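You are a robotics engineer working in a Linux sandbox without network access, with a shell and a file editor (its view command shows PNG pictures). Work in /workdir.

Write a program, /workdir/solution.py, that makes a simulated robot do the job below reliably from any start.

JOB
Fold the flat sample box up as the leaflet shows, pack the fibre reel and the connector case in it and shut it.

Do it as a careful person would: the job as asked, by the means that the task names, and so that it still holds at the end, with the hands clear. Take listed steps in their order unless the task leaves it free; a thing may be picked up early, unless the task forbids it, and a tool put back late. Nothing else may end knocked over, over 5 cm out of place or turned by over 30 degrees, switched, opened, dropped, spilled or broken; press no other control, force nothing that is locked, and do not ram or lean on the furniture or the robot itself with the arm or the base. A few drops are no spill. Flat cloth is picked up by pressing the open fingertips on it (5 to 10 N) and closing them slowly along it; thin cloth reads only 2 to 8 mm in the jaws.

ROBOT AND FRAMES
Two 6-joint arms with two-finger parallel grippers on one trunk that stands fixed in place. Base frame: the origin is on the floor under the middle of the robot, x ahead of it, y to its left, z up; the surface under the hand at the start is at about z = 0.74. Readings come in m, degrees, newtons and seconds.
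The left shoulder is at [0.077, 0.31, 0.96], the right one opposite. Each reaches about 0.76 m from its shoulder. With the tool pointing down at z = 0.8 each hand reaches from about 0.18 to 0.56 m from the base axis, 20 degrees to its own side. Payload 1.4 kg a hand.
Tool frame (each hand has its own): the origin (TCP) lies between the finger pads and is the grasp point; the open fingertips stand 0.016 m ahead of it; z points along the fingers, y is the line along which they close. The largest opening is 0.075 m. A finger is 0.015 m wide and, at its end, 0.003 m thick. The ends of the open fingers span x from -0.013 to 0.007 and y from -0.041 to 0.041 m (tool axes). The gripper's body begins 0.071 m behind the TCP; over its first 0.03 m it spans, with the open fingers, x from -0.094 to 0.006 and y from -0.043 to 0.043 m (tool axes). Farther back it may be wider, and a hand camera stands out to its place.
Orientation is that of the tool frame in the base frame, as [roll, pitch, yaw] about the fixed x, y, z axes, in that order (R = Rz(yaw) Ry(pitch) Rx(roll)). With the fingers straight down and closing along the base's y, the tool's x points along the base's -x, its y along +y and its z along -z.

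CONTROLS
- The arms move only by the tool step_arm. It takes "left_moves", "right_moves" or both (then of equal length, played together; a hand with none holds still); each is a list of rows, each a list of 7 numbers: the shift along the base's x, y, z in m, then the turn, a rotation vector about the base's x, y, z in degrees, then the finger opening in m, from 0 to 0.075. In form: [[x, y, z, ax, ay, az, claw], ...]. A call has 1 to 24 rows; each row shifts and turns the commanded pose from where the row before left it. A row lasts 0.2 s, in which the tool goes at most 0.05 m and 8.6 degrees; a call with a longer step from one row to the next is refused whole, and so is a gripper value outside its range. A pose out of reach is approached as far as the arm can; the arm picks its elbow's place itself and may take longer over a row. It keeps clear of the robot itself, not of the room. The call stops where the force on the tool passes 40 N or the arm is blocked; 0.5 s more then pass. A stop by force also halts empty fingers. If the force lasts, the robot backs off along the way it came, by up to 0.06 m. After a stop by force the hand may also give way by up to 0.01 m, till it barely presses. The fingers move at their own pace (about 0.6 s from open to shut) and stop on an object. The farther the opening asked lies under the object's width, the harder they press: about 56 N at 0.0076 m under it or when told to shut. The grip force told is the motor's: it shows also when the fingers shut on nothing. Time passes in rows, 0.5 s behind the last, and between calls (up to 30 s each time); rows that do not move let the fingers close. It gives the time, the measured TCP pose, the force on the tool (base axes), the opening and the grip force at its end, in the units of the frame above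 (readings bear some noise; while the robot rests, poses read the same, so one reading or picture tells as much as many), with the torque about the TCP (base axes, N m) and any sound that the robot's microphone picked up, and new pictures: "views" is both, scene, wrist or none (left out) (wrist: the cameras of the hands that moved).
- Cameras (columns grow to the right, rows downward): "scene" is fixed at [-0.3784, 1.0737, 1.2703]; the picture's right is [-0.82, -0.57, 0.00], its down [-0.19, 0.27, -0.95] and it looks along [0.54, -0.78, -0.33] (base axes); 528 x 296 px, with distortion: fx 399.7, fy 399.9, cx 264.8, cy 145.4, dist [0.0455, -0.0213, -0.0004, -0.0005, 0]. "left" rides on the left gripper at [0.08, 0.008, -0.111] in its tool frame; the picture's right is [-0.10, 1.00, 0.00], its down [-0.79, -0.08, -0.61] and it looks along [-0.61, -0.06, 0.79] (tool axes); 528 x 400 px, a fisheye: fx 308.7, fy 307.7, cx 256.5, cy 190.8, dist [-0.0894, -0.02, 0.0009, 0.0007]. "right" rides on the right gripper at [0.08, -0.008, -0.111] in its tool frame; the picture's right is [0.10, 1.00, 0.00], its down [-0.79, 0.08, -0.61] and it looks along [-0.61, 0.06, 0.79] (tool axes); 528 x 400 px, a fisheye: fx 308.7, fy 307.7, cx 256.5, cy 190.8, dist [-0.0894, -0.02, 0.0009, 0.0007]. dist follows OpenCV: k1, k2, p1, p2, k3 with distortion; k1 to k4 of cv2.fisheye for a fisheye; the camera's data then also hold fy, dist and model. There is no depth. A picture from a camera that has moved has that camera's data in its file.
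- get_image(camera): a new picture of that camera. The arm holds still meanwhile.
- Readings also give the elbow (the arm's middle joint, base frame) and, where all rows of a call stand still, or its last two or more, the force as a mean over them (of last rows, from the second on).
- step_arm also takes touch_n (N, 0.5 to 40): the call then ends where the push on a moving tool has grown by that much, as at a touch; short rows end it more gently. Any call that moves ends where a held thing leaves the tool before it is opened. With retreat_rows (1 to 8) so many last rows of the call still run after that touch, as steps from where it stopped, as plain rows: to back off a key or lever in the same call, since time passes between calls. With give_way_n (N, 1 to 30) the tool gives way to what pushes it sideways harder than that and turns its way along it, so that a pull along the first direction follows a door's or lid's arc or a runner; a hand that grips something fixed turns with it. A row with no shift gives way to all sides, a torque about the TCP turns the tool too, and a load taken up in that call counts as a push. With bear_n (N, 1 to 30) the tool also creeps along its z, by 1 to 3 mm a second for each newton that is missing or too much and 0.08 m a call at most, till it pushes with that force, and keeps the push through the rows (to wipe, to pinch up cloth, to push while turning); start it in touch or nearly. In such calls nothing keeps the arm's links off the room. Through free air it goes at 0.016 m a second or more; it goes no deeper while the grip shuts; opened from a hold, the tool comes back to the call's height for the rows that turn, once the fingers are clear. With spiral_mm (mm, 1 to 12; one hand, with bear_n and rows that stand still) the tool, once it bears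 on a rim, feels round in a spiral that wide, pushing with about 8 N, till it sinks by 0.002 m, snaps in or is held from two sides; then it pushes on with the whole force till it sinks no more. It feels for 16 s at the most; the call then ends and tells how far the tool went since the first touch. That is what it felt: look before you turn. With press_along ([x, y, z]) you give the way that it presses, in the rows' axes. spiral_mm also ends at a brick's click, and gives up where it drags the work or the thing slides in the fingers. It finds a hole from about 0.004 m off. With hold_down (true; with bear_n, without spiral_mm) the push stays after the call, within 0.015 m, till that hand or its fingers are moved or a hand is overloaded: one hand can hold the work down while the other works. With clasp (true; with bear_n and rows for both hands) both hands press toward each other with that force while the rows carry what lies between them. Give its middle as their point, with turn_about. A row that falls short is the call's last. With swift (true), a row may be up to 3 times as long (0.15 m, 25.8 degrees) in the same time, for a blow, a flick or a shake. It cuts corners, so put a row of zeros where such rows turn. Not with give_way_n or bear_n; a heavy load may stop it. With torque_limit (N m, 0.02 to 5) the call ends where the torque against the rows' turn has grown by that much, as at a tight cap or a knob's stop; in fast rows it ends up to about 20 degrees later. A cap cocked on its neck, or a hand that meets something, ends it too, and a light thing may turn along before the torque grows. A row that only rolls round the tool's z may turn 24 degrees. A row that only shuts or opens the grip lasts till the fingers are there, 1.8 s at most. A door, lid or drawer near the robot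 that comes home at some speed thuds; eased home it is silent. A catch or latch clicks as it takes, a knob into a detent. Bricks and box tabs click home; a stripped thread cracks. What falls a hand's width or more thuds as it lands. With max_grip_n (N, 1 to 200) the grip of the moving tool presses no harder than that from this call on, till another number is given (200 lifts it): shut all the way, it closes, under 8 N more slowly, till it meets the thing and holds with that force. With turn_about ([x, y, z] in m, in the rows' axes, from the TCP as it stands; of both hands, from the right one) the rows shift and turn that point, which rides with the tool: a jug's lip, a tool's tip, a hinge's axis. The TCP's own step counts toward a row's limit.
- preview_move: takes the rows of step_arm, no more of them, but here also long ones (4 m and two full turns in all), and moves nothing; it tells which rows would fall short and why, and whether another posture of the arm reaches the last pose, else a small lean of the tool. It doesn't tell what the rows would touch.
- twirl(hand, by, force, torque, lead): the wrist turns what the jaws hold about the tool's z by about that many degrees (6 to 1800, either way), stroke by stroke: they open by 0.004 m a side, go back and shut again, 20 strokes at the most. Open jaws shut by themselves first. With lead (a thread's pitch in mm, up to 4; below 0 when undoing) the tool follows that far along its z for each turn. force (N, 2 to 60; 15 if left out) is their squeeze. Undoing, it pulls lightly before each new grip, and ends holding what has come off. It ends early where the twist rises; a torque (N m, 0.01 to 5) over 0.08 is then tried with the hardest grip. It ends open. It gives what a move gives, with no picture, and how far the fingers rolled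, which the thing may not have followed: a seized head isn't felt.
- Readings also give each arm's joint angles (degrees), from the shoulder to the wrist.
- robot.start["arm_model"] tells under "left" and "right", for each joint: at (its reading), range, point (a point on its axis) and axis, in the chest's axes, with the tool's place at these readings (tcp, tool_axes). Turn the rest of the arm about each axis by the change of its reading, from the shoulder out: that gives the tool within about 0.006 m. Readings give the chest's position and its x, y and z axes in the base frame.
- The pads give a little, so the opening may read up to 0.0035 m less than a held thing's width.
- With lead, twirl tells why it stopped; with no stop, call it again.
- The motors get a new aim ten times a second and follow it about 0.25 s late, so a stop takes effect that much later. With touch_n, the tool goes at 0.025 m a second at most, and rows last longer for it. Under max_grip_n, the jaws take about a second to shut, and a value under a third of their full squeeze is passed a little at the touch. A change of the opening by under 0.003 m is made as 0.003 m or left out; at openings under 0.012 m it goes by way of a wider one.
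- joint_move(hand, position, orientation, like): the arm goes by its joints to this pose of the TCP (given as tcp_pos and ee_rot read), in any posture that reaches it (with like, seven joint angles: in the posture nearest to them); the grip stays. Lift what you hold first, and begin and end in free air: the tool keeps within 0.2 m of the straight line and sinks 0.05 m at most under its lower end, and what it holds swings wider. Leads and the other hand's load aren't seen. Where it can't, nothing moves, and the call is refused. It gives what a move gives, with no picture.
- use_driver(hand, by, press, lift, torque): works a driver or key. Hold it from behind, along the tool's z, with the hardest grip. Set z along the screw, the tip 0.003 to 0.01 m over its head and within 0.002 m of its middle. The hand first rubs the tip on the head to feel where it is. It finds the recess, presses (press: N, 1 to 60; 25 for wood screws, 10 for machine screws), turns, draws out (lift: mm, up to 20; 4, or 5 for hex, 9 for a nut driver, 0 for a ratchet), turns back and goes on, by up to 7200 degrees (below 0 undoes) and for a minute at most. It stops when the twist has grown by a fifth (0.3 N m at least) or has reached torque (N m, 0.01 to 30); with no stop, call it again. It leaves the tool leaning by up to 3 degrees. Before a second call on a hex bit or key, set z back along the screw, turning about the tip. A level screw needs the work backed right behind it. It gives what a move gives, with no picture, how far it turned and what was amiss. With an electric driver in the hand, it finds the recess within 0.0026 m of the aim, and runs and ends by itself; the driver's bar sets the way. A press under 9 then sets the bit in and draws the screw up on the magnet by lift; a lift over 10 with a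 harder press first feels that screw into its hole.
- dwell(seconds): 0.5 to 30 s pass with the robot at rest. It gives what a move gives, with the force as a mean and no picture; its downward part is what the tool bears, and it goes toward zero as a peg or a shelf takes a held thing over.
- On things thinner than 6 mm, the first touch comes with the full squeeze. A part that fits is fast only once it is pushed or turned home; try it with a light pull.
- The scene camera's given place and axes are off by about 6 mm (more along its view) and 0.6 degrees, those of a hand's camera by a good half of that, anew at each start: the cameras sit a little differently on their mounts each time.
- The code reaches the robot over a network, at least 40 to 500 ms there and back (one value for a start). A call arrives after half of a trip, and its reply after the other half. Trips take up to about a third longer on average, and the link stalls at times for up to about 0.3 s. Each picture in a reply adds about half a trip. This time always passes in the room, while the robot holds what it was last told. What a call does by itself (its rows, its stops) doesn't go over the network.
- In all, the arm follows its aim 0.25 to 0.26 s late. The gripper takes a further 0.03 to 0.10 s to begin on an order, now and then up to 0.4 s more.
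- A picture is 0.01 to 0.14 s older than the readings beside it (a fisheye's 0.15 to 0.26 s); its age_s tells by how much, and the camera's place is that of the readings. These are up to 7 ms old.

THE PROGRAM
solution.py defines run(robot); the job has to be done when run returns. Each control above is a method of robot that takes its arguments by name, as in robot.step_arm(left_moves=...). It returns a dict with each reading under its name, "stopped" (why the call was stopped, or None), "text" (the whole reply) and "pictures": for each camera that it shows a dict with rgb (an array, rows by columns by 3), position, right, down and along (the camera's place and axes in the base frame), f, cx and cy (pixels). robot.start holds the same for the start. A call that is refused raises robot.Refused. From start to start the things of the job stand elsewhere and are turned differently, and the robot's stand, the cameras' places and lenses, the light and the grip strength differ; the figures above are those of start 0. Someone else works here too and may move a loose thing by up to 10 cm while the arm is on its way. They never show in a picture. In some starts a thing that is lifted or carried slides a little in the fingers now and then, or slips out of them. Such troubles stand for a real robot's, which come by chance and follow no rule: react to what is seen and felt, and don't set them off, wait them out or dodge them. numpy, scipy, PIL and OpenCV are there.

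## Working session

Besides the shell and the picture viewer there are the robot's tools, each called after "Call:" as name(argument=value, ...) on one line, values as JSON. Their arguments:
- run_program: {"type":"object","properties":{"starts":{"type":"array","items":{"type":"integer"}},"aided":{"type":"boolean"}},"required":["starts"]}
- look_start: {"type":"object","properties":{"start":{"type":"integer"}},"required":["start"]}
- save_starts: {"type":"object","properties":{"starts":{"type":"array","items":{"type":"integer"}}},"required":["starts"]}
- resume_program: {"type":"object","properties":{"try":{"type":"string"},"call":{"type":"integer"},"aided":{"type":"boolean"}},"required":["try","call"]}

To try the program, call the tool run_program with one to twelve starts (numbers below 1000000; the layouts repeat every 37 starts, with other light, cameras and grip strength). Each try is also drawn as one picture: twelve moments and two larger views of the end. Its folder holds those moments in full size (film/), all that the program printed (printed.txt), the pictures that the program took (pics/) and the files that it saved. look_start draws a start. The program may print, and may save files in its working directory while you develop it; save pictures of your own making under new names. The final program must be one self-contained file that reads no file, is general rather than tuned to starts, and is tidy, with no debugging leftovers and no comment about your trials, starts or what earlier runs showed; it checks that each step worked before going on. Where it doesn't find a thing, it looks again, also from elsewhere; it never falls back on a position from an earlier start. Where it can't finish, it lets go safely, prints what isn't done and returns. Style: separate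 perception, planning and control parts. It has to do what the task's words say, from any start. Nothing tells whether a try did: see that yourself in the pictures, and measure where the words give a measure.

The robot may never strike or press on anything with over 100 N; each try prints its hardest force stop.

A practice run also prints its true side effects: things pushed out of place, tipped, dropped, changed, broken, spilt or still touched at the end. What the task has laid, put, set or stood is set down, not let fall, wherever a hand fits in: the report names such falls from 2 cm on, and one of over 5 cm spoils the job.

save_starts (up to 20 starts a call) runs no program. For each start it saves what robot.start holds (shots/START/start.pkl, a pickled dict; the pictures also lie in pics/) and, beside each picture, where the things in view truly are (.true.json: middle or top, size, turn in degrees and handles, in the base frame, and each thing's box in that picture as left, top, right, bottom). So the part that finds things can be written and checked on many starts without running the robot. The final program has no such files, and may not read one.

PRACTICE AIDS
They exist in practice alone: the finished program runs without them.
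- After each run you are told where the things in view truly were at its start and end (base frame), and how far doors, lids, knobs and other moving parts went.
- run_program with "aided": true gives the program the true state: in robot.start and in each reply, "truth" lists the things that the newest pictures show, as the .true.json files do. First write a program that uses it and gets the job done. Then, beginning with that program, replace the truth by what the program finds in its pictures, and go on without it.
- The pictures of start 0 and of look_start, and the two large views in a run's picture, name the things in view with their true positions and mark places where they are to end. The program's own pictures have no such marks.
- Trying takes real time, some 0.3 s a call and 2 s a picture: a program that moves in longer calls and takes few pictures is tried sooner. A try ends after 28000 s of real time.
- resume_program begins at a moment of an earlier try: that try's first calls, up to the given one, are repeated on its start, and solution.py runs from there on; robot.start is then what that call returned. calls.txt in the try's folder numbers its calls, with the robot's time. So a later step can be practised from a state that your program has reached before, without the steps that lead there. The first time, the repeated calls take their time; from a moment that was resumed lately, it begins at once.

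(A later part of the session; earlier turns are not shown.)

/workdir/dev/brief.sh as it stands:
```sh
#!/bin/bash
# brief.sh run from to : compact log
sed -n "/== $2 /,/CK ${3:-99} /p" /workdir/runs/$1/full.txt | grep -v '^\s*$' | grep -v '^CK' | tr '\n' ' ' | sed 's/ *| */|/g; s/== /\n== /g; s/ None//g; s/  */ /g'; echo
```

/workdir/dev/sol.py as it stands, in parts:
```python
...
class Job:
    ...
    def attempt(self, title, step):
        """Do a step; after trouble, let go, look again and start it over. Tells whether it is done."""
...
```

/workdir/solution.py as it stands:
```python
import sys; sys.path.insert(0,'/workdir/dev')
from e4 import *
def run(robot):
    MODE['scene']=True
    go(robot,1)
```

Call:
run_program(starts=[38], aided=true)

```text
start 38: the program ran to its end; ended at 158 s after 66 calls; force stops 0; side effects: none; picture: runs/090_start38/film.png
truly, at the start (base frame, m): flat sample box middle [0.434, 0.067, 0.741], turned -3.0 degrees; fibre reel middle [0.481, -0.137, 0.753], turned -35.0 degrees; flat sample box inside top [0.435, 0.068, 0.743], turned -3.0 degrees; connector case middle [0.465, -0.249, 0.752], turned 51.0 degrees; flat sample box lid flap middle [0.449, 0.346, 0.741], turned to 0.0 degrees (shut 90.0, open 0.0); flat sample box left lid wing middle [0.347, 0.266, 0.741], turned to 0.0 degrees (shut 90.0, open 0.0); flat sample box lid middle [0.445, 0.258, 0.741], turned to 0.0 degrees (shut 90.0, open 0.0); flat sample box right lid wing middle [0.543, 0.255, 0.741], turned to 0.0 degrees (shut 90.0, open 0.0); flat sample box left back ear middle [0.332, 0.17, 0.741], turned to 0.0 degrees (shut 90.0, open 0.0); flat sample box back wall middle [0.44, 0.165, 0.741], turned to -0.0 degrees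 (shut 90.0, open 0.0); flat sample box right back ear middle [0.547, 0.158, 0.741], turned to 0.0 degrees (shut 90.0, open 0.0)
truly, at the end (base frame, m): flat sample box middle [0.434, 0.067, 0.741], turned -3.0 degrees; fibre reel middle [0.291, -0.439, 0.753], turned -34.0 degrees; flat sample box inside top [0.435, 0.068, 0.743], turned -3.0 degrees; connector case middle [0.4, -0.438, 0.752], turned 0.0 degrees; flat sample box left lid wing middle [0.347, 0.266, 0.741], turned to 0.0 degrees (shut 90.0, open 0.0); flat sample box lid flap middle [0.449, 0.346, 0.741], turned to 0.0 degrees (shut 90.0, open 0.0); flat sample box lid middle [0.445, 0.258, 0.741], turned to 0.0 degrees (shut 90.0, open 0.0); flat sample box left back ear middle [0.332, 0.17, 0.741], turned to 0.0 degrees (shut 90.0, open 0.0); flat sample box back wall middle [0.44, 0.165, 0.741], turned to -0.0 degrees (shut 90.0, open 0.0); flat sample box right lid wing middle [0.543, 0.255, 0.741], turned to 0.0 degrees (shut 90.0, open 0.0); flat sample box left side middle [0.326, 0.072, 0.741], turned to 0.0 degrees (shut 90.0, open 0.0); flat sample box right back ear middle [0.547, 0.158, 0.741], turned to 0.0 degrees (shut 90.0, open 0.0); flat sample box inner wall middle [0.427, -0.081, 0.741], turned to 0.0 degrees (shut 90.0, open 0.0); flat sample box wall top middle [0.428, -0.056, 0.741], turned to -0.0 degrees (shut 90.0, open 0.0); flat sample box left front ear middle [0.321, -0.028, 0.741], turned to -0.0 degrees (shut 90.0, open 0.0); flat sample box front wall middle [0.429, -0.032, 0.741], turned to -0.0 degrees (shut 90.0, open 0.0)
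truly, parts that move: flat sample box lid flap turns from 90 (shut) to 0 (open) degrees: 0 at the start, 0 to 0 on the way, 0 at the end; flat sample box left lid wing turns from 90 (shut) to 0 (open) degrees: 0 at the start, 0 to 0 on the way, 0 at the end; flat sample box lid turns from 90 (shut) to 0 (open) degrees: 0 at the start, 0 to 0 on the way, 0 at the end; flat sample box right lid wing turns from 90 (shut) to 0 (open) degrees: 0 at the start, 0 to 0 on the way, 0 at the end; flat sample box left back ear turns from 90 (shut) to 0 (open) degrees: 0 at the start, 0 to 0 on the way, 0 at the end; flat sample box back wall turns from 90 (shut) to 0 (open) degrees: -0 at the start, -0 to -0 on the way, -0 at the end; flat sample box right back ear turns from 90 (shut) to 0 (open) degrees: 0 at the start, 0 to 0 on the way, 0 at the end; flat sample box inner wall turns from 90 (shut) to 0 (open) degrees: 0 at the start, 0 to 0 on the way, 0 at the end
1:66 bad 0 real 137 cpu 7

[66] end [0.434 0.067] -2.9 tilt 0
```

```bash
cd /workdir; bash dev/brief.sh 090_start38 0; sed -i 's/go(robot,1)/go(robot,15)/' solution.py
```

```text
== 0 looking round sights 12 63|leaflet [640. 80.] [645. 115.] 10|off [-13.2 3.6] 0.2 edge 0.209 leaf [0.645 0.115] -16 
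== 1 clearing the table transfer case 15 right [ 385. -435.] 14|moved [ 2. -1.]|grasp 47|landed [ 2. -1.]|transfer reel 15 right [ 280. -435.] 14|moved [-6. 4.]|grasp 52|landed [0. 0.]|
```

Call:
run_program(starts=[37,39,40,42,44,46,47,51,57,58], aided=true)

```text
start 37: the program ran to its end; ended at 225 s after 112 calls; force stops 0; side effects: sample box back is still touched; sample box flap is still touched; picture: runs/091_start37/film.png
truly, at the start (base frame, m): flat sample box middle [0.424, 0.156, 0.741], turned 4.0 degrees; fibre reel middle [0.319, -0.264, 0.753], turned 81.0 degrees; flat sample box inside top [0.424, 0.157, 0.743], turned 4.0 degrees; connector case middle [0.451, -0.255, 0.752], turned -10.0 degrees; flat sample box left front ear middle [0.324, 0.048, 0.741], turned to -0.0 degrees (shut 90.0, open 0.0); flat sample box left side middle [0.316, 0.148, 0.741], turned to 0.0 degrees (shut 90.0, open 0.0); flat sample box front wall middle [0.431, 0.058, 0.741], turned to -0.0 degrees (shut 90.0, open 0.0); flat sample box wall top middle [0.433, 0.033, 0.741], turned to -0.0 degrees (shut 90.0, open 0.0); flat sample box inner wall middle [0.435, 0.008, 0.741], turned to 0.0 degrees (shut 90.0, open 0.0); flat sample box left back ear middle [0.309, 0.245, 0.741], turned to 0.0 degrees (shut 90.0, open 0.0); flat sample box back wall middle [0.417, 0.254, 0.741], turned to -0.0 degrees (shut 90.0, open 0.0); flat sample box right front ear middle [0.539, 0.064, 0.741], turned to -0.0 degrees (shut 90.0, open 0.0); flat sample box right side middle [0.532, 0.164, 0.741], turned to 0.0 degrees (shut 90.0, open 0.0); flat sample box left lid wing middle [0.312, 0.342, 0.741], turned to 0.0 degrees (shut 90.0,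 open 0.0); flat sample box right back ear middle [0.524, 0.261, 0.741], turned to 0.0 degrees (shut 90.0, open 0.0); leaflet middle [0.651, -0.016, 0.873], turned -94.0 degrees
truly, at the end (base frame, m): flat sample box middle [0.401, -0.148, 0.742], turned 0.0 degrees; fibre reel middle [0.286, -0.442, 0.753], turned 80.0 degrees; flat sample box inside top [0.401, -0.146, 0.743], turned 0.0 degrees; connector case middle [0.4, -0.436, 0.752], turned 0.0 degrees; flat sample box lid flap middle [0.401, 0.13, 0.763], turned to 2.1 degrees (shut 90.0, open 0.0); flat sample box back wall middle [0.401, -0.05, 0.741], turned to -0.0 degrees (shut 90.0, open 0.0); flat sample box left back ear middle [0.293, -0.05, 0.742], turned to 0.0 degrees (shut 90.0, open 0.0); flat sample box lid middle [0.401, 0.043, 0.751], turned to 7.4 degrees (shut 90.0, open 0.0); flat sample box left lid wing middle [0.303, 0.046, 0.751], turned to 0.0 degrees (shut 90.0, open 0.0); flat sample box left side middle [0.293, -0.148, 0.742], turned to 0.0 degrees (shut 90.0, open 0.0); flat sample box right back ear middle [0.509, -0.05, 0.742], turned to 0.0 degrees (shut 90.0, open 0.0); flat sample box right lid wing middle [0.5, 0.045, 0.751], turned to 0.0 degrees (shut 90.0, open 0.0); flat sample box right side middle [0.509, -0.148, 0.742], turned to 0.0 degrees (shut 90.0, open 0.0); flat sample box front wall middle [0.401, -0.246, 0.742], turned to 0.0 degrees (shut 90.0, open 0.0); flat sample box left front ear middle [0.293, -0.248, 0.742], turned to 0.0 degrees (shut 90.0, open 0.0); flat sample box wall top middle [0.401, -0.271, 0.742], turned to 0.0 degrees (shut 90.0, open 0.0)
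truly, parts that move: flat sample box left front ear turns from 90 (shut) to 0 (open) degrees: -0 at the start, -0 to -0 on the way, 0 at the end; flat sample box left side turns from 90 (shut) to 0 (open) degrees: 0 at the start, 0 to 0 on the way, 0 at the end; flat sample box front wall turns from 90 (shut) to 0 (open) degrees: -0 at the start, -0 to -0 on the way, 0 at the end; flat sample box wall top turns from 90 (shut) to 0 (open) degrees: -0 at the start, -0 to -0 on the way, 0 at the end; flat sample box inner wall turns from 90 (shut) to 0 (open) degrees: 0 at the start, 0 to 0 on the way, -0 at the end; flat sample box left back ear turns from 90 (shut) to 0 (open) degrees: 0 at the start, 0 to 0 on the way, 0 at the end; flat sample box back wall turns from 90 (shut) to 0 (open) degrees: -0 at the start, -0 to -0 on the way, -0 at the end; flat sample box right front ear turns from 90 (shut) to 0 (open) degrees: -0 at the start, -0 to -0 on the way, 0 at the end
1:92 in WATCH) if w[0] in('prise','sweep','tuck','roll','close','lift','pinch','drive','under','propped') else ''
                                 ~^^^
KeyError: 22
 bad 1 real 337 cpu 11

[110] end lid=7 flap=2 [ 0.401 -0.148] 0.0 tilt 0

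start 39: the program ran to its end; ended at 171 s after 74 calls; force stops 0; side effects: sample box back is still touched; sample box flap is still touched; picture: runs/091_start39/film.png
truly, at the start (base frame, m): flat sample box middle [0.377, 0.114, 0.741], turned -11.0 degrees; fibre reel middle [0.32, -0.181, 0.753], turned 161.0 degrees; flat sample box inside top [0.378, 0.116, 0.743], turned -11.0 degrees; connector case middle [0.568, -0.262, 0.752], turned -88.0 degrees; flat sample box back wall middle [0.396, 0.21, 0.741], turned to -0.0 degrees (shut 90.0, open 0.0); flat sample box left back ear middle [0.29, 0.23, 0.741], turned to 0.0 degrees (shut 90.0, open 0.0); flat sample box left side middle [0.271, 0.134, 0.741], turned to 0.0 degrees (shut 90.0, open 0.0); flat sample box right back ear middle [0.502, 0.189, 0.741], turned to 0.0 degrees (shut 90.0, open 0.0); flat sample box lid middle [0.413, 0.302, 0.741], turned to 0.0 degrees (shut 90.0, open 0.0); flat sample box right side middle [0.484, 0.093, 0.741], turned to 0.0 degrees (shut 90.0, open 0.0); flat sample box front wall middle [0.359, 0.017, 0.741], turned to -0.0 degrees (shut 90.0, open 0.0); flat sample box left lid wing middle [0.317, 0.323, 0.741], turned to 0.0 degrees (shut 90.0, open 0.0); flat sample box left front ear middle [0.252, 0.036, 0.741], turned to -0.0 degrees (shut 90.0, open 0.0); flat sample box wall top middle [0.354, -0.007, 0.741], turned to -0.0 degrees (shut 90.0, open 0.0); flat sample box right lid wing middle [0.51, 0.286, 0.741], turned to 0.0 degrees (shut 90.0, open 0.0); flat sample box inner wall middle [0.349, -0.031, 0.741], turned to 0.0 degrees (shut 90.0, open 0.0)
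truly, at the end (base frame, m): flat sample box middle [0.377, 0.114, 0.741], turned -11.0 degrees; fibre reel middle [0.3, -0.434, 0.753], turned 162.0 degrees; flat sample box inside top [0.378, 0.116, 0.743], turned -11.0 degrees; connector case middle [0.402, -0.43, 0.752], turned 1.0 degrees; flat sample box back wall middle [0.396, 0.21, 0.741], turned to -0.0 degrees (shut 90.0, open 0.0); flat sample box lid flap middle [0.43, 0.388, 0.759], turned to 1.7 degrees (shut 90.0, open 0.0); flat sample box left back ear middle [0.29, 0.23, 0.742], turned to 0.0 degrees (shut 90.0, open 0.0); flat sample box lid middle [0.413, 0.301, 0.749], turned to 6.2 degrees (shut 90.0, open 0.0); flat sample box left lid wing middle [0.317, 0.323, 0.749], turned to 0.0 degrees (shut 90.0, open 0.0); flat sample box left side middle [0.271, 0.134, 0.741], turned to 0.0 degrees (shut 90.0, open 0.0); flat sample box right back ear middle [0.502, 0.189, 0.742], turned to 0.0 degrees (shut 90.0, open 0.0); flat sample box right lid wing middle [0.51, 0.286, 0.749], turned to 0.0 degrees (shut 90.0, open 0.0); flat sample box right side middle [0.484, 0.093, 0.742], turned to 0.0 degrees (shut 90.0, open 0.0); flat sample box front wall middle [0.359, 0.017, 0.742], turned to -0.0 degrees (shut 90.0, open 0.0); flat sample box left front ear middle [0.252, 0.036, 0.742], turned to -0.0 degrees (shut 90.0, open 0.0); flat sample box wall top middle [0.354, -0.007, 0.742], turned to -0.0 degrees (shut 90.0, open 0.0)
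truly, parts that move: flat sample box back wall turns from 90 (shut) to 0 (open) degrees: -0 at the start, -0 to -0 on the way, -0 at the end; flat sample box left back ear turns from 90 (shut) to 0 (open) degrees: 0 at the start, 0 to 0 on the way, 0 at the end; flat sample box left side turns from 90 (shut) to 0 (open) degrees: 0 at the start, 0 to 0 on the way, 0 at the end; flat sample box right back ear turns from 90 (shut) to 0 (open) degrees: 0 at the start, 0 to 0 on the way, 0 at the end; flat sample box lid turns from 90 (shut) to 0 (open) degrees: 0 at the start, 0 to 6.2 on the way, 6.2 at the end; flat sample box right side turns from 90 (shut) to 0 (open) degrees: 0 at the start, 0 to 0 on the way, 0 at the end; flat sample box front wall turns from 90 (shut) to 0 (open) degrees: -0 at the start, -0 to -0 on the way, -0 at the end; flat sample box left lid wing turns from 90 (shut) to 0 (open) degrees: 0 at the start, 0 to 0 on the way, 0 at the end
1:66 in WATCH) if w[0] in('prise','sweep','tuck','roll','close','lift','pinch','drive','under','propped') else ''
                                 ~^^^
KeyError: 22
 bad 0 real 249 cpu 9

[74] end lid=6 flap=2 [0.377 0.114] -10.9 tilt 0

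start 40: the program ran to its end; ended at 187 s after 73 calls; force stops 0; side effects: sample box back is still touched; sample box flap is still touched; picture: runs/091_start40/film.png
truly, at the start (base frame, m): flat sample box middle [0.349, 0.071, 0.741], turned 168.0 degrees; fibre reel middle [0.336, -0.325, 0.753], turned -23.0 degrees; flat sample box inside top [0.349, 0.069, 0.743], turned 168.0 degrees; connector case middle [0.425, -0.292, 0.752], turned -67.0 degrees; flat sample box right back ear middle [0.224, -0.003, 0.741], turned to 0.0 degrees (shut 90.0, open 0.0); flat sample box right side middle [0.243, 0.093, 0.741], turned to 0.0 degrees (shut 90.0, open 0.0); flat sample box back wall middle [0.329, -0.025, 0.741], turned to -0.0 degrees (shut 90.0, open 0.0); flat sample box lid flap middle [0.292, -0.203, 0.741], turned to 0.0 degrees (shut 90.0, open 0.0); flat sample box right lid wing middle [0.213, -0.099, 0.741], turned to 0.0 degrees (shut 90.0, open 0.0); flat sample box right front ear middle [0.264, 0.191, 0.741], turned to -0.0 degrees (shut 90.0, open 0.0); flat sample box lid middle [0.31, -0.116, 0.741], turned to 0.0 degrees (shut 90.0, open 0.0); flat sample box front wall middle [0.369, 0.167, 0.741], turned to -0.0 degrees (shut 90.0, open 0.0); flat sample box left lid wing middle [0.406, -0.139, 0.741], turned to 0.0 degrees (shut 90.0, open 0.0); flat sample box left back ear middle [0.435, -0.047, 0.741], turned to 0.0 degrees (shut 90.0, open 0.0); flat sample box wall top middle [0.374, 0.191, 0.741], turned to -0.0 degrees (shut 90.0, open 0.0); flat sample box left side middle [0.455, 0.049, 0.741], turned to 0.0 degrees (shut 90.0, open 0.0)
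truly, at the end (base frame, m): flat sample box middle [0.349, 0.071, 0.742], turned 168.0 degrees; fibre reel middle [0.272, -0.435, 0.753], turned -23.0 degrees; flat sample box inside top [0.349, 0.069, 0.743], turned 168.0 degrees; connector case middle [0.379, -0.46, 0.752], turned 1.0 degrees; flat sample box back wall middle [0.329, -0.025, 0.741], turned to -0.0 degrees (shut 90.0, open 0.0); flat sample box lid flap middle [0.292, -0.202, 0.76], turned to 1.8 degrees (shut 90.0, open 0.0); flat sample box left back ear middle [0.435, -0.047, 0.741], turned to 0.0 degrees (shut 90.0, open 0.0); flat sample box lid middle [0.31, -0.116, 0.75], turned to 6.5 degrees (shut 90.0, open 0.0); flat sample box left lid wing middle [0.406, -0.139, 0.75], turned to 0.0 degrees (shut 90.0, open 0.0); flat sample box left side middle [0.455, 0.049, 0.741], turned to 0.0 degrees (shut 90.0, open 0.0); flat sample box right back ear middle [0.224, -0.003, 0.742], turned to 0.0 degrees (shut 90.0, open 0.0); flat sample box right lid wing middle [0.213, -0.098, 0.75], turned to 0.0 degrees (shut 90.0, open 0.0); flat sample box right side middle [0.243, 0.093, 0.742], turned to -0.0 degrees (shut 90.0, open 0.0); flat sample box front wall middle [0.369, 0.167, 0.742], turned to -0.0 degrees (shut 90.0, open 0.0); flat sample box left front ear middle [0.475, 0.147, 0.742], turned to -0.0 degrees (shut 90.0, open 0.0); flat sample box wall top middle [0.374, 0.191, 0.742], turned to -0.0 degrees (shut 90.0, open 0.0)
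truly, parts that move: flat sample box right back ear turns from 90 (shut) to 0 (open) degrees: 0 at the start, 0 to 0 on the way, 0 at the end; flat sample box right side turns from 90 (shut) to 0 (open) degrees: 0 at the start, 0 to 0 on the way, -0 at the end; flat sample box back wall turns from 90 (shut) to 0 (open) degrees: -0 at the start, -0 to -0 on the way, -0 at the end; flat sample box lid flap turns from 90 (shut) to 0 (open) degrees: 0 at the start, 0 to 1.8 on the way, 1.8 at the end; flat sample box right lid wing turns from 90 (shut) to 0 (open) degrees: 0 at the start, 0 to 0 on the way, 0 at the end; flat sample box right front ear turns from 90 (shut) to 0 (open) degrees: -0 at the start, -0 to -0 on the way, -0 at the end; flat sample box lid turns from 90 (shut) to 0 (open) degrees: 0 at the start, 0 to 6.5 on the way, 6.5 at the end; flat sample box front wall turns from 90 (shut) to 0 (open) degrees: -0 at the start, -0 to -0 on the way, -0 at the end
1:66 in WATCH) if w[0] in('prise','sweep','tuck','roll','close','lift','pinch','drive','under','propped') else ''
                                 ~^^^
KeyError: 22
 bad 0 real 251 cpu 9

[73] end lid=6 flap=2 [0.349 0.071] 167.9 tilt 0

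start 42: the program ran to its end; ended at 174 s after 72 calls; force stops 0; side effects: sample box back is still touched; sample box flap is still touched; picture: runs/091_start42/film.png
truly, at the start (base frame, m): flat sample box middle [0.509, 0.138, 0.741], turned 16.0 degrees; fibre reel middle [0.385, -0.124, 0.753], turned 158.0 degrees; flat sample box inside top [0.509, 0.14, 0.743], turned 16.0 degrees; connector case middle [0.48, -0.218, 0.752], turned -79.0 degrees; flat sample box lid flap middle [0.434, 0.408, 0.741], turned to 0.0 degrees (shut 90.0, open 0.0); flat sample box left lid wing middle [0.362, 0.299, 0.741], turned to 0.0 degrees (shut 90.0, open 0.0); flat sample box lid middle [0.457, 0.322, 0.741], turned to 0.0 degrees (shut 90.0, open 0.0); flat sample box right lid wing middle [0.551, 0.352, 0.741], turned to 0.0 degrees (shut 90.0, open 0.0); flat sample box left back ear middle [0.379, 0.203, 0.741], turned to 0.0 degrees (shut 90.0, open 0.0); flat sample box back wall middle [0.483, 0.233, 0.741], turned to -0.0 degrees (shut 90.0, open 0.0); flat sample box right back ear middle [0.587, 0.261, 0.741], turned to 0.0 degrees (shut 90.0, open 0.0)
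truly, at the end (base frame, m): flat sample box middle [0.511, 0.141, 0.741], turned 15.0 degrees; fibre reel middle [0.378, -0.433, 0.753], turned 158.0 degrees; flat sample box inside top [0.511, 0.142, 0.743], turned 15.0 degrees; connector case middle [0.482, -0.43, 0.752], turned -180.0 degrees; flat sample box lid flap middle [0.437, 0.409, 0.76], turned to 1.5 degrees (shut 90.0, open 0.0); flat sample box back wall middle [0.485, 0.235, 0.741], turned to -0.0 degrees (shut 90.0, open 0.0); flat sample box left back ear middle [0.381, 0.206, 0.742], turned to 0.0 degrees (shut 90.0, open 0.0); flat sample box lid middle [0.46, 0.325, 0.749], turned to 6.3 degrees (shut 90.0, open 0.0); flat sample box left lid wing middle [0.365, 0.301, 0.75], turned to 0.0 degrees (shut 90.0, open 0.0); flat sample box left side middle [0.407, 0.112, 0.742], turned to 0.0 degrees (shut 90.0, open 0.0); flat sample box right back ear middle [0.589, 0.264, 0.742], turned to 0.0 degrees (shut 90.0, open 0.0); flat sample box right lid wing middle [0.554, 0.353, 0.75], turned to 0.0 degrees (shut 90.0, open 0.0); flat sample box right side middle [0.615, 0.17, 0.742], turned to 0.0 degrees (shut 90.0, open 0.0); flat sample box front wall middle [0.537, 0.046, 0.742], turned to 0.0 degrees (shut 90.0, open 0.0); flat sample box left front ear middle [0.434, 0.015, 0.742], turned to -0.0 degrees (shut 90.0, open 0.0); flat sample box wall top middle [0.544, 0.022, 0.742], turned to -0.0 degrees (shut 90.0, open 0.0)
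truly, parts that move: flat sample box lid flap turns from 90 (shut) to 0 (open) degrees: 0 at the start, 0 to 1.5 on the way, 1.5 at the end; flat sample box left lid wing turns from 90 (shut) to 0 (open) degrees: 0 at the start, 0 to 0 on the way, 0 at the end; flat sample box lid turns from 90 (shut) to 0 (open) degrees: 0 at the start, 0 to 6.3 on the way, 6.3 at the end; flat sample box right lid wing turns from 90 (shut) to 0 (open) degrees: 0 at the start, 0 to 0 on the way, 0 at the end; flat sample box left back ear turns from 90 (shut) to 0 (open) degrees: 0 at the start, 0 to 0 on the way, 0 at the end; flat sample box back wall turns from 90 (shut) to 0 (open) degrees: -0 at the start, -0 to -0 on the way, -0 at the end; flat sample box right back ear turns from 90 (shut) to 0 (open) degrees: 0 at the start, 0 to 0 on the way, 0 at the end; flat sample box left side turns from 90 (shut) to 0 (open) degrees: 0 at the start, 0 to 0 on the way, 0 at the end
1:65 in WATCH) if w[0] in('prise','sweep','tuck','roll','close','lift','pinch','drive','under','propped') else ''
                                 ~^^^
KeyError: 22
 bad 0 real 250 cpu 8

[72] end lid=6 flap=2 [0.511 0.141] 15.6 tilt 0

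start 44: the program ran to its end; ended at 225 s after 78 calls; force stops 0; side effects: sample box back is still touched; sample box flap is still touched; picture: runs/091_start44/film.png
truly, at the start (base frame, m): flat sample box middle [0.384, 0.244, 0.741], turned 12.0 degrees; fibre reel middle [0.393, -0.212, 0.753], turned 149.0 degrees; flat sample box inside top [0.383, 0.245, 0.743], turned 12.0 degrees; connector case middle [0.425, -0.035, 0.752], turned -72.0 degrees; flat sample box left side middle [0.278, 0.22, 0.741], turned to 0.0 degrees (shut 90.0, open 0.0); flat sample box left back ear middle [0.257, 0.316, 0.741], turned to 0.0 degrees (shut 90.0, open 0.0); flat sample box back wall middle [0.362, 0.34, 0.741], turned to -0.0 degrees (shut 90.0, open 0.0); flat sample box left front ear middle [0.3, 0.122, 0.741], turned to -0.0 degrees (shut 90.0, open 0.0); flat sample box front wall middle [0.405, 0.148, 0.741], turned to -0.0 degrees (shut 90.0, open 0.0); flat sample box left lid wing middle [0.246, 0.412, 0.741], turned to 0.0 degrees (shut 90.0, open 0.0); flat sample box lid middle [0.342, 0.43, 0.741], turned to 0.0 degrees (shut 90.0, open 0.0); flat sample box wall top middle [0.41, 0.123, 0.741], turned to -0.0 degrees (shut 90.0, open 0.0); flat sample box right side middle [0.489, 0.267, 0.741], turned to 0.0 degrees (shut 90.0, open 0.0); flat sample box right back ear middle [0.468, 0.362, 0.741], turned to 0.0 degrees (shut 90.0, open 0.0); flat sample box inner wall middle [0.415, 0.099, 0.741], turned to 0.0 degrees (shut 90.0, open 0.0); flat sample box right front ear middle [0.511, 0.169, 0.741], turned to -0.0 degrees (shut 90.0, open 0.0)
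truly, at the end (base frame, m): flat sample box middle [0.384, 0.246, 0.741], turned 12.0 degrees; fibre reel middle [0.295, -0.441, 0.753], turned 148.0 degrees; flat sample box inside top [0.384, 0.248, 0.743], turned 12.0 degrees; connector case middle [0.399, -0.438, 0.752], turned -178.0 degrees; flat sample box back wall middle [0.364, 0.342, 0.741], turned to -0.0 degrees (shut 90.0, open 0.0); flat sample box lid flap middle [0.325, 0.518, 0.759], turned to 1.7 degrees (shut 90.0, open 0.0); flat sample box left back ear middle [0.258, 0.318, 0.742], turned to 0.0 degrees (shut 90.0, open 0.0); flat sample box lid middle [0.344, 0.432, 0.749], turned to 6.1 degrees (shut 90.0, open 0.0); flat sample box left lid wing middle [0.247, 0.414, 0.749], turned to 0.0 degrees (shut 90.0, open 0.0); flat sample box left side middle [0.279, 0.223, 0.741], turned to 0.0 degrees (shut 90.0, open 0.0); flat sample box right back ear middle [0.469, 0.364, 0.742], turned to 0.0 degrees (shut 90.0, open 0.0); flat sample box right lid wing middle [0.439, 0.456, 0.749], turned to 0.0 degrees (shut 90.0, open 0.0); flat sample box right side middle [0.49, 0.269, 0.742], turned to 0.0 degrees (shut 90.0, open 0.0); flat sample box front wall middle [0.405, 0.15, 0.742], turned to -0.0 degrees (shut 90.0, open 0.0); flat sample box left front ear middle [0.3, 0.125, 0.742], turned to 0.0 degrees (shut 90.0, open 0.0); flat sample box wall top middle [0.411, 0.125, 0.742], turned to 0.0 degrees (shut 90.0, open 0.0)
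truly, parts that move: flat sample box left side turns from 90 (shut) to 0 (open) degrees: 0 at the start, 0 to 0 on the way, 0 at the end; flat sample box left back ear turns from 90 (shut) to 0 (open) degrees: 0 at the start, 0 to 0 on the way, 0 at the end; flat sample box back wall turns from 90 (shut) to 0 (open) degrees: -0 at the start, -0 to -0 on the way, -0 at the end; flat sample box left front ear turns from 90 (shut) to 0 (open) degrees: -0 at the start, -0 to -0 on the way, 0 at the end; flat sample box front wall turns from 90 (shut) to 0 (open) degrees: -0 at the start, -0 to -0 on the way, -0 at the end; flat sample box left lid wing turns from 90 (shut) to 0 (open) degrees: 0 at the start, 0 to 0 on the way, 0 at the end; flat sample box lid turns from 90 (shut) to 0 (open) degrees: 0 at the start, 0 to 6.1 on the way, 6.1 at the end; flat sample box wall top turns from 90 (shut) to 0 (open) degrees: -0 at the start, -0 to -0 on the way, 0 at the end
1:70 in WATCH) if w[0] in('prise','sweep','tuck','roll','close','lift','pinch','drive','under','propped') else ''
                                 ~^^^
KeyError: 22
 bad 0 real 332 cpu 62

[78] end lid=6 flap=2 [0.384 0.246] 12.2 tilt 0

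start 46: the program ran to its end; ended at 172 s after 77 calls; force stops 0; side effects: sample box back is still touched; sample box flap is still touched; picture: runs/091_start46/film.png
truly, at the start (base frame, m): flat sample box middle [0.511, 0.176, 0.741], turned 168.0 degrees; fibre reel middle [0.597, -0.164, 0.753], turned -137.0 degrees; flat sample box inside top [0.511, 0.174, 0.743], turned 168.0 degrees; connector case middle [0.399, -0.227, 0.752], turned -126.0 degrees; flat sample box right front ear middle [0.426, 0.296, 0.741], turned to -0.0 degrees (shut 90.0, open 0.0); flat sample box inner wall middle [0.542, 0.32, 0.741], turned to 0.0 degrees (shut 90.0, open 0.0); flat sample box wall top middle [0.537, 0.297, 0.741], turned to -0.0 degrees (shut 90.0, open 0.0); flat sample box front wall middle [0.531, 0.272, 0.741], turned to -0.0 degrees (shut 90.0, open 0.0); flat sample box right side middle [0.405, 0.198, 0.741], turned to 0.0 degrees (shut 90.0, open 0.0)
truly, at the end (base frame, m): flat sample box middle [0.511, 0.176, 0.741], turned 168.0 degrees; fibre reel middle [0.329, -0.437, 0.753], turned -92.0 degrees; connector case middle [0.436, -0.432, 0.752], turned -179.0 degrees; flat sample box back wall middle [0.491, 0.08, 0.741], turned to -0.0 degrees (shut 90.0, open 0.0); flat sample box lid flap middle [0.454, -0.097, 0.759], turned to 1.7 degrees (shut 90.0, open 0.0); flat sample box right back ear middle [0.385, 0.103, 0.741], turned to 0.0 degrees (shut 90.0, open 0.0); flat sample box lid middle [0.472, -0.011, 0.749], turned to 6.1 degrees (shut 90.0, open 0.0); flat sample box right lid wing middle [0.375, 0.007, 0.749], turned to 0.0 degrees (shut 90.0, open 0.0); flat sample box right side middle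 [0.405, 0.198, 0.741], turned to 0.0 degrees (shut 90.0, open 0.0); flat sample box left back ear middle [0.597, 0.058, 0.742], turned to 0.0 degrees (shut 90.0, open 0.0); flat sample box left lid wing middle [0.567, -0.034, 0.749], turned to 0.0 degrees (shut 90.0, open 0.0); flat sample box left side middle [0.617, 0.154, 0.742], turned to -0.0 degrees (shut 90.0, open 0.0); flat sample box front wall middle [0.531, 0.272, 0.742], turned to -0.0 degrees (shut 90.0, open 0.0); flat sample box right front ear middle [0.426, 0.296, 0.742], turned to -0.0 degrees (shut 90.0, open 0.0); flat sample box wall top middle [0.537, 0.297, 0.742], turned to -0.0 degrees (shut 90.0, open 0.0); flat sample box left front ear middle [0.638, 0.252, 0.742], turned to -0.0 degrees (shut 90.0, open 0.0)
truly, parts that move: flat sample box right front ear turns from 90 (shut) to 0 (open) degrees: -0 at the start, -0 to -0 on the way, -0 at the end; flat sample box inner wall turns from 90 (shut) to 0 (open) degrees: 0 at the start, 0 to 0 on the way, 0 at the end; flat sample box wall top turns from 90 (shut) to 0 (open) degrees: -0 at the start, -0 to -0 on the way, -0 at the end; flat sample box front wall turns from 90 (shut) to 0 (open) degrees: -0 at the start, -0 to -0 on the way, -0 at the end; flat sample box right side turns from 90 (shut) to 0 (open) degrees: 0 at the start, 0 to 0 on the way, 0 at the end; flat sample box lid flap turns from 90 (shut) to 0 (open) degrees: 0 at the start, 0 to 1.7 on the way, 1.7 at the end; flat sample box right lid wing turns from 90 (shut) to 0 (open) degrees: 0 at the start, 0 to 0 on the way, 0 at the end; flat sample box back wall turns from 90 (shut) to 0 (open) degrees: -0 at the start, -0 to -0 on the way, -0 at the end
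1:70 in WATCH) if w[0] in('prise','sweep','tuck','roll','close','lift','pinch','drive','under','propped') else ''
                                 ~^^^
KeyError: 22
 bad 0 real 256 cpu 8

[77] end lid=6 flap=2 [0.511 0.176] 167.9 tilt 0

start 47: the program ran to its end; ended at 197 s after 105 calls; force stops 0; side effects: sample box back is still touched; sample box flap is still touched; picture: runs/091_start47/film.png
truly, at the start (base frame, m): flat sample box middle [0.508, 0.273, 0.741], turned 142.0 degrees; fibre reel middle [0.474, -0.055, 0.753], turned -37.0 degrees; flat sample box inside top [0.507, 0.272, 0.743], turned 142.0 degrees; connector case middle [0.487, -0.185, 0.752], turned 50.0 degrees; flat sample box right back ear middle [0.363, 0.262, 0.741], turned to 0.0 degrees (shut 90.0, open 0.0); flat sample box right lid wing middle [0.312, 0.179, 0.741], turned to 0.0 degrees (shut 90.0, open 0.0); flat sample box right side middle [0.422, 0.339, 0.741], turned to 0.0 degrees (shut 90.0, open 0.0); flat sample box back wall middle [0.448, 0.195, 0.741], turned to -0.0 degrees (shut 90.0, open 0.0); flat sample box lid middle [0.391, 0.122, 0.741], turned to -0.0 degrees (shut 90.0, open 0.0); flat sample box right front ear middle [0.484, 0.418, 0.741], turned to -0.0 degrees (shut 90.0, open 0.0); flat sample box lid flap middle [0.337, 0.051, 0.741], turned to 0.0 degrees (shut 90.0, open 0.0); flat sample box left back ear middle [0.534, 0.13, 0.741], turned to 0.0 degrees (shut 90.0, open 0.0); flat sample box front wall middle [0.568, 0.351, 0.741], turned to -0.0 degrees (shut 90.0, open 0.0); flat sample box left lid wing middle [0.467, 0.059, 0.741], turned to 0.0 degrees (shut 90.0, open 0.0); flat sample box wall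 top middle [0.583, 0.37, 0.741], turned to -0.0 degrees (shut 90.0, open 0.0); flat sample box left side middle [0.594, 0.207, 0.741], turned to 0.0 degrees (shut 90.0, open 0.0)
truly, at the end (base frame, m): flat sample box middle [0.508, 0.273, 0.741], turned 142.0 degrees; fibre reel middle [0.386, -0.429, 0.753], turned -36.0 degrees; flat sample box inside top [0.507, 0.272, 0.743], turned 142.0 degrees; connector case middle [0.491, -0.425, 0.752], turned 0.0 degrees; flat sample box back wall middle [0.448, 0.195, 0.741], turned to -0.0 degrees (shut 90.0, open 0.0); flat sample box lid flap middle [0.337, 0.052, 0.754], turned to 1.1 degrees (shut 90.0, open 0.0); flat sample box left back ear middle [0.534, 0.13, 0.741], turned to 0.0 degrees (shut 90.0, open 0.0); flat sample box lid middle [0.391, 0.122, 0.747], turned to 4.3 degrees (shut 90.0, open 0.0); flat sample box left lid wing middle [0.467, 0.059, 0.747], turned to 0.0 degrees (shut 90.0, open 0.0); flat sample box left side middle [0.594, 0.207, 0.741], turned to 0.0 degrees (shut 90.0, open 0.0); flat sample box right back ear middle [0.363, 0.262, 0.742], turned to 0.0 degrees (shut 90.0, open 0.0); flat sample box right lid wing middle [0.312, 0.18, 0.747], turned to 0.0 degrees (shut 90.0, open 0.0); flat sample box right side middle [0.422, 0.339, 0.742], turned to -0.0 degrees (shut 90.0, open 0.0); flat sample box front wall middle [0.568, 0.351, 0.742], turned to -0.0 degrees (shut 90.0, open 0.0); flat sample box left front ear middle [0.655, 0.286, 0.742], turned to -0.0 degrees (shut 90.0, open 0.0); flat sample box wall top middle [0.583, 0.37, 0.742], turned to -0.0 degrees (shut 90.0, open 0.0)
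truly, parts that move: flat sample box right back ear turns from 90 (shut) to 0 (open) degrees: 0 at the start, 0 to 0 on the way, 0 at the end; flat sample box right lid wing turns from 90 (shut) to 0 (open) degrees: 0 at the start, 0 to 0 on the way, 0 at the end; flat sample box right side turns from 90 (shut) to 0 (open) degrees: 0 at the start, 0 to 0 on the way, -0 at the end; flat sample box back wall turns from 90 (shut) to 0 (open) degrees: -0 at the start, -0 to -0 on the way, -0 at the end; flat sample box lid turns from 90 (shut) to 0 (open) degrees: -0 at the start, -0 to 4.3 on the way, 4.3 at the end; flat sample box right front ear turns from 90 (shut) to 0 (open) degrees: -0 at the start, -0 to -0 on the way, -0 at the end; flat sample box lid flap turns from 90 (shut) to 0 (open) degrees: 0 at the start, 0 to 1.1 on the way, 1.1 at the end; flat sample box left back ear turns from 90 (shut) to 0 (open) degrees: 0 at the start, 0 to 0 on the way, 0 at the end
1:95 in WATCH) if w[0] in('prise','sweep','tuck','roll','close','lift','pinch','drive','under','propped') else ''
                                 ~^^^
KeyError: 22
 bad 1 real 294 cpu 12

[103] end lid=4 flap=1 [0.508 0.273] 142.3 tilt 0

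start 51: the program ran to its end; ended at 254 s after 106 calls; force stops 0; side effects: none; picture: runs/091_start51/film.png
truly, at the start (base frame, m): flat sample box middle [0.501, 0.236, 0.741], turned -156.0 degrees; fibre reel middle [0.53, -0.121, 0.753], turned -45.0 degrees; flat sample box inside top [0.502, 0.235, 0.743], turned -156.0 degrees; connector case middle [0.71, -0.162, 0.752], turned -61.0 degrees; flat sample box right side middle [0.403, 0.192, 0.741], turned to 0.0 degrees (shut 90.0, open 0.0); flat sample box right front ear middle [0.362, 0.283, 0.741], turned to -0.0 degrees (shut 90.0, open 0.0); flat sample box right back ear middle [0.443, 0.103, 0.741], turned to 0.0 degrees (shut 90.0, open 0.0); flat sample box front wall middle [0.461, 0.326, 0.741], turned to -0.0 degrees (shut 90.0, open 0.0); flat sample box wall top middle [0.451, 0.349, 0.741], turned to -0.0 degrees (shut 90.0, open 0.0); flat sample box back wall middle [0.542, 0.147, 0.741], turned to -0.0 degrees (shut 90.0, open 0.0); flat sample box inner wall middle [0.441, 0.371, 0.741], turned to 0.0 degrees (shut 90.0, open 0.0); flat sample box right lid wing middle [0.491, 0.019, 0.741], turned to 0.0 degrees (shut 90.0, open 0.0); flat sample box lid middle [0.58, 0.062, 0.741], turned to 0.0 degrees (shut 90.0, open 0.0); flat sample box left side middle [0.6, 0.281, 0.741], turned to 0.0 degrees (shut 90.0, open 0.0); flat sample box left front ear middle [0.559, 0.372, 0.741], turned to -0.0 degrees (shut 90.0, open 0.0); flat sample box left back ear middle [0.64, 0.192, 0.741], turned to 0.0 degrees (shut 90.0, open 0.0)
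truly, at the end (base frame, m): flat sample box middle [0.501, 0.236, 0.741], turned -156.0 degrees; fibre reel middle [0.53, -0.121, 0.753], turned -45.0 degrees; flat sample box inside top [0.502, 0.235, 0.743], turned -156.0 degrees; connector case middle [0.71, -0.162, 0.752], turned -61.0 degrees; flat sample box right lid wing middle [0.491, 0.019, 0.741], turned to 0.0 degrees (shut 90.0, open 0.0); flat sample box right back ear middle [0.443, 0.103, 0.741], turned to 0.0 degrees (shut 90.0, open 0.0); flat sample box right side middle [0.403, 0.192, 0.741], turned to 0.0 degrees (shut 90.0, open 0.0); flat sample box lid middle [0.58, 0.062, 0.741], turned to 0.0 degrees (shut 90.0, open 0.0); flat sample box right front ear middle [0.362, 0.283, 0.741], turned to -0.0 degrees (shut 90.0, open 0.0); flat sample box lid flap middle [0.616, -0.019, 0.741], turned to 0.0 degrees (shut 90.0, open 0.0); flat sample box back wall middle [0.542, 0.147, 0.741], turned to -0.0 degrees (shut 90.0, open 0.0); flat sample box front wall middle [0.461, 0.326, 0.741], turned to -0.0 degrees (shut 90.0, open 0.0); flat sample box wall top middle [0.451, 0.349, 0.741], turned to -0.0 degrees (shut 90.0, open 0.0); flat sample box inner wall middle [0.441, 0.371, 0.741], turned to 0.0 degrees (shut 90.0, open 0.0); flat sample box left lid wing middle [0.671, 0.1, 0.741], turned to 0.0 degrees (shut 90.0, open 0.0); flat sample box left back ear middle [0.64, 0.192, 0.741], turned to 0.0 degrees (shut 90.0, open 0.0)
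truly, parts that move: flat sample box right side turns from 90 (shut) to 0 (open) degrees: 0 at the start, 0 to 0 on the way, 0 at the end; flat sample box right front ear turns from 90 (shut) to 0 (open) degrees: -0 at the start, -0 to -0 on the way, -0 at the end; flat sample box right back ear turns from 90 (shut) to 0 (open) degrees: 0 at the start, 0 to 0 on the way, 0 at the end; flat sample box front wall turns from 90 (shut) to 0 (open) degrees: -0 at the start, -0 to -0 on the way, -0 at the end; flat sample box wall top turns from 90 (shut) to 0 (open) degrees: -0 at the start, -0 to -0 on the way, -0 at the end; flat sample box back wall turns from 90 (shut) to 0 (open) degrees: -0 at the start, -0 to -0 on the way, -0 at the end; flat sample box inner wall turns from 90 (shut) to 0 (open) degrees: 0 at the start, 0 to 0 on the way, 0 at the end; flat sample box right lid wing turns from 90 (shut) to 0 (open) degrees: 0 at the start, 0 to 0 on the way, 0 at the end
0:57 tures=job.lookout.pictures*(i==0);ck(job,str(i));brief=[f'{i}:{spy.n}']
                                               ~~~~~~~~~~~^^^^^
AssertionError: GAVE UP
 bad 1 real 312 cpu 20

[104] end [0.501 0.236] -155.8 tilt 0

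start 57: the program ran to its end; ended at 264 s after 117 calls; force stops 0; side effects: sample box back is still touched; sample box flap is still touched; picture: runs/091_start57/film.png
truly, at the start (base frame, m): flat sample box middle [0.448, 0.176, 0.741], turned 132.0 degrees; fibre reel middle [0.455, -0.154, 0.753], turned 177.0 degrees; flat sample box inside top [0.447, 0.175, 0.743], turned 132.0 degrees; connector case middle [0.574, -0.247, 0.752], turned -130.0 degrees; flat sample box right back ear middle [0.304, 0.191, 0.741], turned to 0.0 degrees (shut 90.0, open 0.0); flat sample box right side middle [0.376, 0.256, 0.741], turned to 0.0 degrees (shut 90.0, open 0.0); flat sample box back wall middle [0.375, 0.11, 0.741], turned to -0.0 degrees (shut 90.0, open 0.0); flat sample box right lid wing middle [0.238, 0.119, 0.741], turned to 0.0 degrees (shut 90.0, open 0.0); flat sample box lid middle [0.306, 0.048, 0.741], turned to -0.0 degrees (shut 90.0, open 0.0); flat sample box right front ear middle [0.45, 0.324, 0.741], turned to -0.0 degrees (shut 90.0, open 0.0); flat sample box front wall middle [0.521, 0.242, 0.741], turned to -0.0 degrees (shut 90.0, open 0.0); flat sample box left back ear middle [0.448, 0.031, 0.741], turned to 0.0 degrees (shut 90.0, open 0.0); flat sample box wall top middle [0.54, 0.259, 0.741], turned to -0.0 degrees (shut 90.0, open 0.0); flat sample box left side middle [0.521, 0.096, 0.741], turned to 0.0 degrees (shut 90.0, open 0.0); flat sample box inner wall middle [0.558, 0.275, 0.741], turned to 0.0 degrees (shut 90.0, open 0.0); flat sample box left lid wing middle [0.37, -0.027, 0.741], turned to 0.0 degrees (shut 90.0, open 0.0)
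truly, at the end (base frame, m): flat sample box middle [0.397, 0.218, 0.741], turned 178.0 degrees; fibre reel middle [0.33, -0.435, 0.753], turned 176.0 degrees; flat sample box inside top [0.397, 0.216, 0.743], turned 178.0 degrees; connector case middle [0.437, -0.432, 0.752], turned 179.0 degrees; flat sample box back wall middle [0.395, 0.119, 0.741], turned to -0.0 degrees (shut 90.0, open 0.0); flat sample box lid flap middle [0.39, -0.062, 0.756], turned to 1.3 degrees (shut 90.0, open 0.0); flat sample box left back ear middle [0.502, 0.117, 0.742], turned to 0.0 degrees (shut 90.0, open 0.0); flat sample box lid middle [0.392, 0.027, 0.748], turned to 5.0 degrees (shut 90.0, open 0.0); flat sample box left lid wing middle [0.49, 0.021, 0.748], turned to 0.0 degrees (shut 90.0, open 0.0); flat sample box left side middle [0.505, 0.215, 0.742], turned to 0.0 degrees (shut 90.0, open 0.0); flat sample box right back ear middle [0.287, 0.123, 0.742], turned to 0.0 degrees (shut 90.0, open 0.0); flat sample box right lid wing middle [0.294, 0.026, 0.748], turned to 0.0 degrees (shut 90.0, open 0.0); flat sample box right side middle [0.289, 0.22, 0.742], turned to 0.0 degrees (shut 90.0, open 0.0); flat sample box front wall middle [0.4, 0.316, 0.742], turned to -0.0 degrees (shut 90.0, open 0.0); flat sample box left front ear middle [0.508, 0.315, 0.742], turned to -0.0 degrees (shut 90.0, open 0.0); flat sample box wall top middle [0.4, 0.341, 0.742], turned to 0.0 degrees (shut 90.0, open 0.0)
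truly, parts that move: flat sample box right back ear turns from 90 (shut) to 0 (open) degrees: 0 at the start, 0 to 0 on the way, 0 at the end; flat sample box right side turns from 90 (shut) to 0 (open) degrees: 0 at the start, 0 to 0 on the way, 0 at the end; flat sample box back wall turns from 90 (shut) to 0 (open) degrees: -0 at the start, -0 to -0 on the way, -0 at the end; flat sample box right lid wing turns from 90 (shut) to 0 (open) degrees: 0 at the start, 0 to 0 on the way, 0 at the end; flat sample box lid turns from 90 (shut) to 0 (open) degrees: -0 at the start, -0 to 5 on the way, 5 at the end; flat sample box right front ear turns from 90 (shut) to 0 (open) degrees: -0 at the start, -0 to -0 on the way, 0 at the end; flat sample box front wall turns from 90 (shut) to 0 (open) degrees: -0 at the start, -0 to -0 on the way, -0 at the end; flat sample box left back ear turns from 90 (shut) to 0 (open) degrees: 0 at the start, 0 to 0 on the way, 0 at the end
1:95 in WATCH) if w[0] in('prise','sweep','tuck','roll','close','lift','pinch','drive','under','propped') else ''
                                 ~^^^
KeyError: 22
 bad 1 real 337 cpu 12

[115] end lid=5 flap=1 [0.397 0.218] 178.3 tilt 0

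start 58: the program ran to its end; ended at 196 s after 79 calls; force stops 0; side effects: sample box back is still touched; sample box flap is still touched; picture: runs/091_start58/film.png
truly, at the start (base frame, m): flat sample box middle [0.508, 0.228, 0.741], turned 23.0 degrees; fibre reel middle [0.623, 0.01, 0.753], turned 109.0 degrees; flat sample box inside top [0.507, 0.229, 0.743], turned 23.0 degrees; connector case middle [0.522, -0.222, 0.752], turned -76.0 degrees; flat sample box lid flap middle [0.4, 0.486, 0.741], turned to 0.0 degrees (shut 90.0, open 0.0); flat sample box left lid wing middle [0.343, 0.369, 0.741], turned to 0.0 degrees (shut 90.0, open 0.0); flat sample box lid middle [0.434, 0.404, 0.741], turned to 0.0 degrees (shut 90.0, open 0.0); flat sample box left back ear middle [0.371, 0.276, 0.741], turned to 0.0 degrees (shut 90.0, open 0.0); flat sample box right lid wing middle [0.524, 0.445, 0.741], turned to 0.0 degrees (shut 90.0, open 0.0); flat sample box back wall middle [0.47, 0.319, 0.741], turned to -0.0 degrees (shut 90.0, open 0.0); flat sample box left side middle [0.408, 0.186, 0.741], turned to 0.0 degrees (shut 90.0, open 0.0); flat sample box right back ear middle [0.57, 0.36, 0.741], turned to 0.0 degrees (shut 90.0, open 0.0)
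truly, at the end (base frame, m): flat sample box middle [0.519, 0.005, 0.741], turned 22.0 degrees; fibre reel middle [0.384, -0.432, 0.753], turned 109.0 degrees; flat sample box inside top [0.519, 0.006, 0.743], turned 22.0 degrees; connector case middle [0.491, -0.435, 0.752], turned 179.0 degrees; flat sample box back wall middle [0.482, 0.095, 0.741], turned to -0.0 degrees (shut 90.0, open 0.0); flat sample box lid flap middle [0.413, 0.262, 0.76], turned to 1.8 degrees (shut 90.0, open 0.0); flat sample box left back ear middle [0.382, 0.053, 0.742], turned to 0.0 degrees (shut 90.0, open 0.0); flat sample box lid middle [0.446, 0.181, 0.749], turned to 6.4 degrees (shut 90.0, open 0.0); flat sample box left lid wing middle [0.354, 0.146, 0.75], turned to 0.0 degrees (shut 90.0, open 0.0); flat sample box left side middle [0.419, -0.037, 0.742], turned to 0.0 degrees (shut 90.0, open 0.0); flat sample box right back ear middle [0.582, 0.136, 0.742], turned to 0.0 degrees (shut 90.0, open 0.0); flat sample box right lid wing middle [0.536, 0.221, 0.75], turned to 0.0 degrees (shut 90.0, open 0.0); flat sample box right side middle [0.619, 0.046, 0.742], turned to 0.0 degrees (shut 90.0, open 0.0); flat sample box front wall middle [0.557, -0.086, 0.742], turned to 0.0 degrees (shut 90.0, open 0.0); flat sample box left front ear middle [0.458, -0.129, 0.742], turned to 0.0 degrees (shut 90.0, open 0.0); flat sample box wall top middle [0.566, -0.109, 0.742], turned to -0.0 degrees (shut 90.0, open 0.0)
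truly, parts that move: flat sample box lid flap turns from 90 (shut) to 0 (open) degrees: 0 at the start, 0 to 1.8 on the way, 1.8 at the end; flat sample box left lid wing turns from 90 (shut) to 0 (open) degrees: 0 at the start, 0 to 0 on the way, 0 at the end; flat sample box lid turns from 90 (shut) to 0 (open) degrees: 0 at the start, 0 to 6.4 on the way, 6.4 at the end; flat sample box left back ear turns from 90 (shut) to 0 (open) degrees: 0 at the start, 0 to 0 on the way, 0 at the end; flat sample box right lid wing turns from 90 (shut) to 0 (open) degrees: 0 at the start, 0 to 0 on the way, 0 at the end; flat sample box back wall turns from 90 (shut) to 0 (open) degrees: -0 at the start, -0 to -0 on the way, -0 at the end; flat sample box left side turns from 90 (shut) to 0 (open) degrees: 0 at the start, 0 to 0 on the way, 0 at the end; flat sample box right back ear turns from 90 (shut) to 0 (open) degrees: 0 at the start, 0 to 0 on the way, 0 at the end
1:63 in WATCH) if w[0] in('prise','sweep','tuck','roll','close','lift','pinch','drive','under','propped') else ''
                                 ~^^^
KeyError: 22
 bad 0 real 301 cpu 9

[79] end lid=6 flap=2 [0.519 0.005] 22.5 tilt 0
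```

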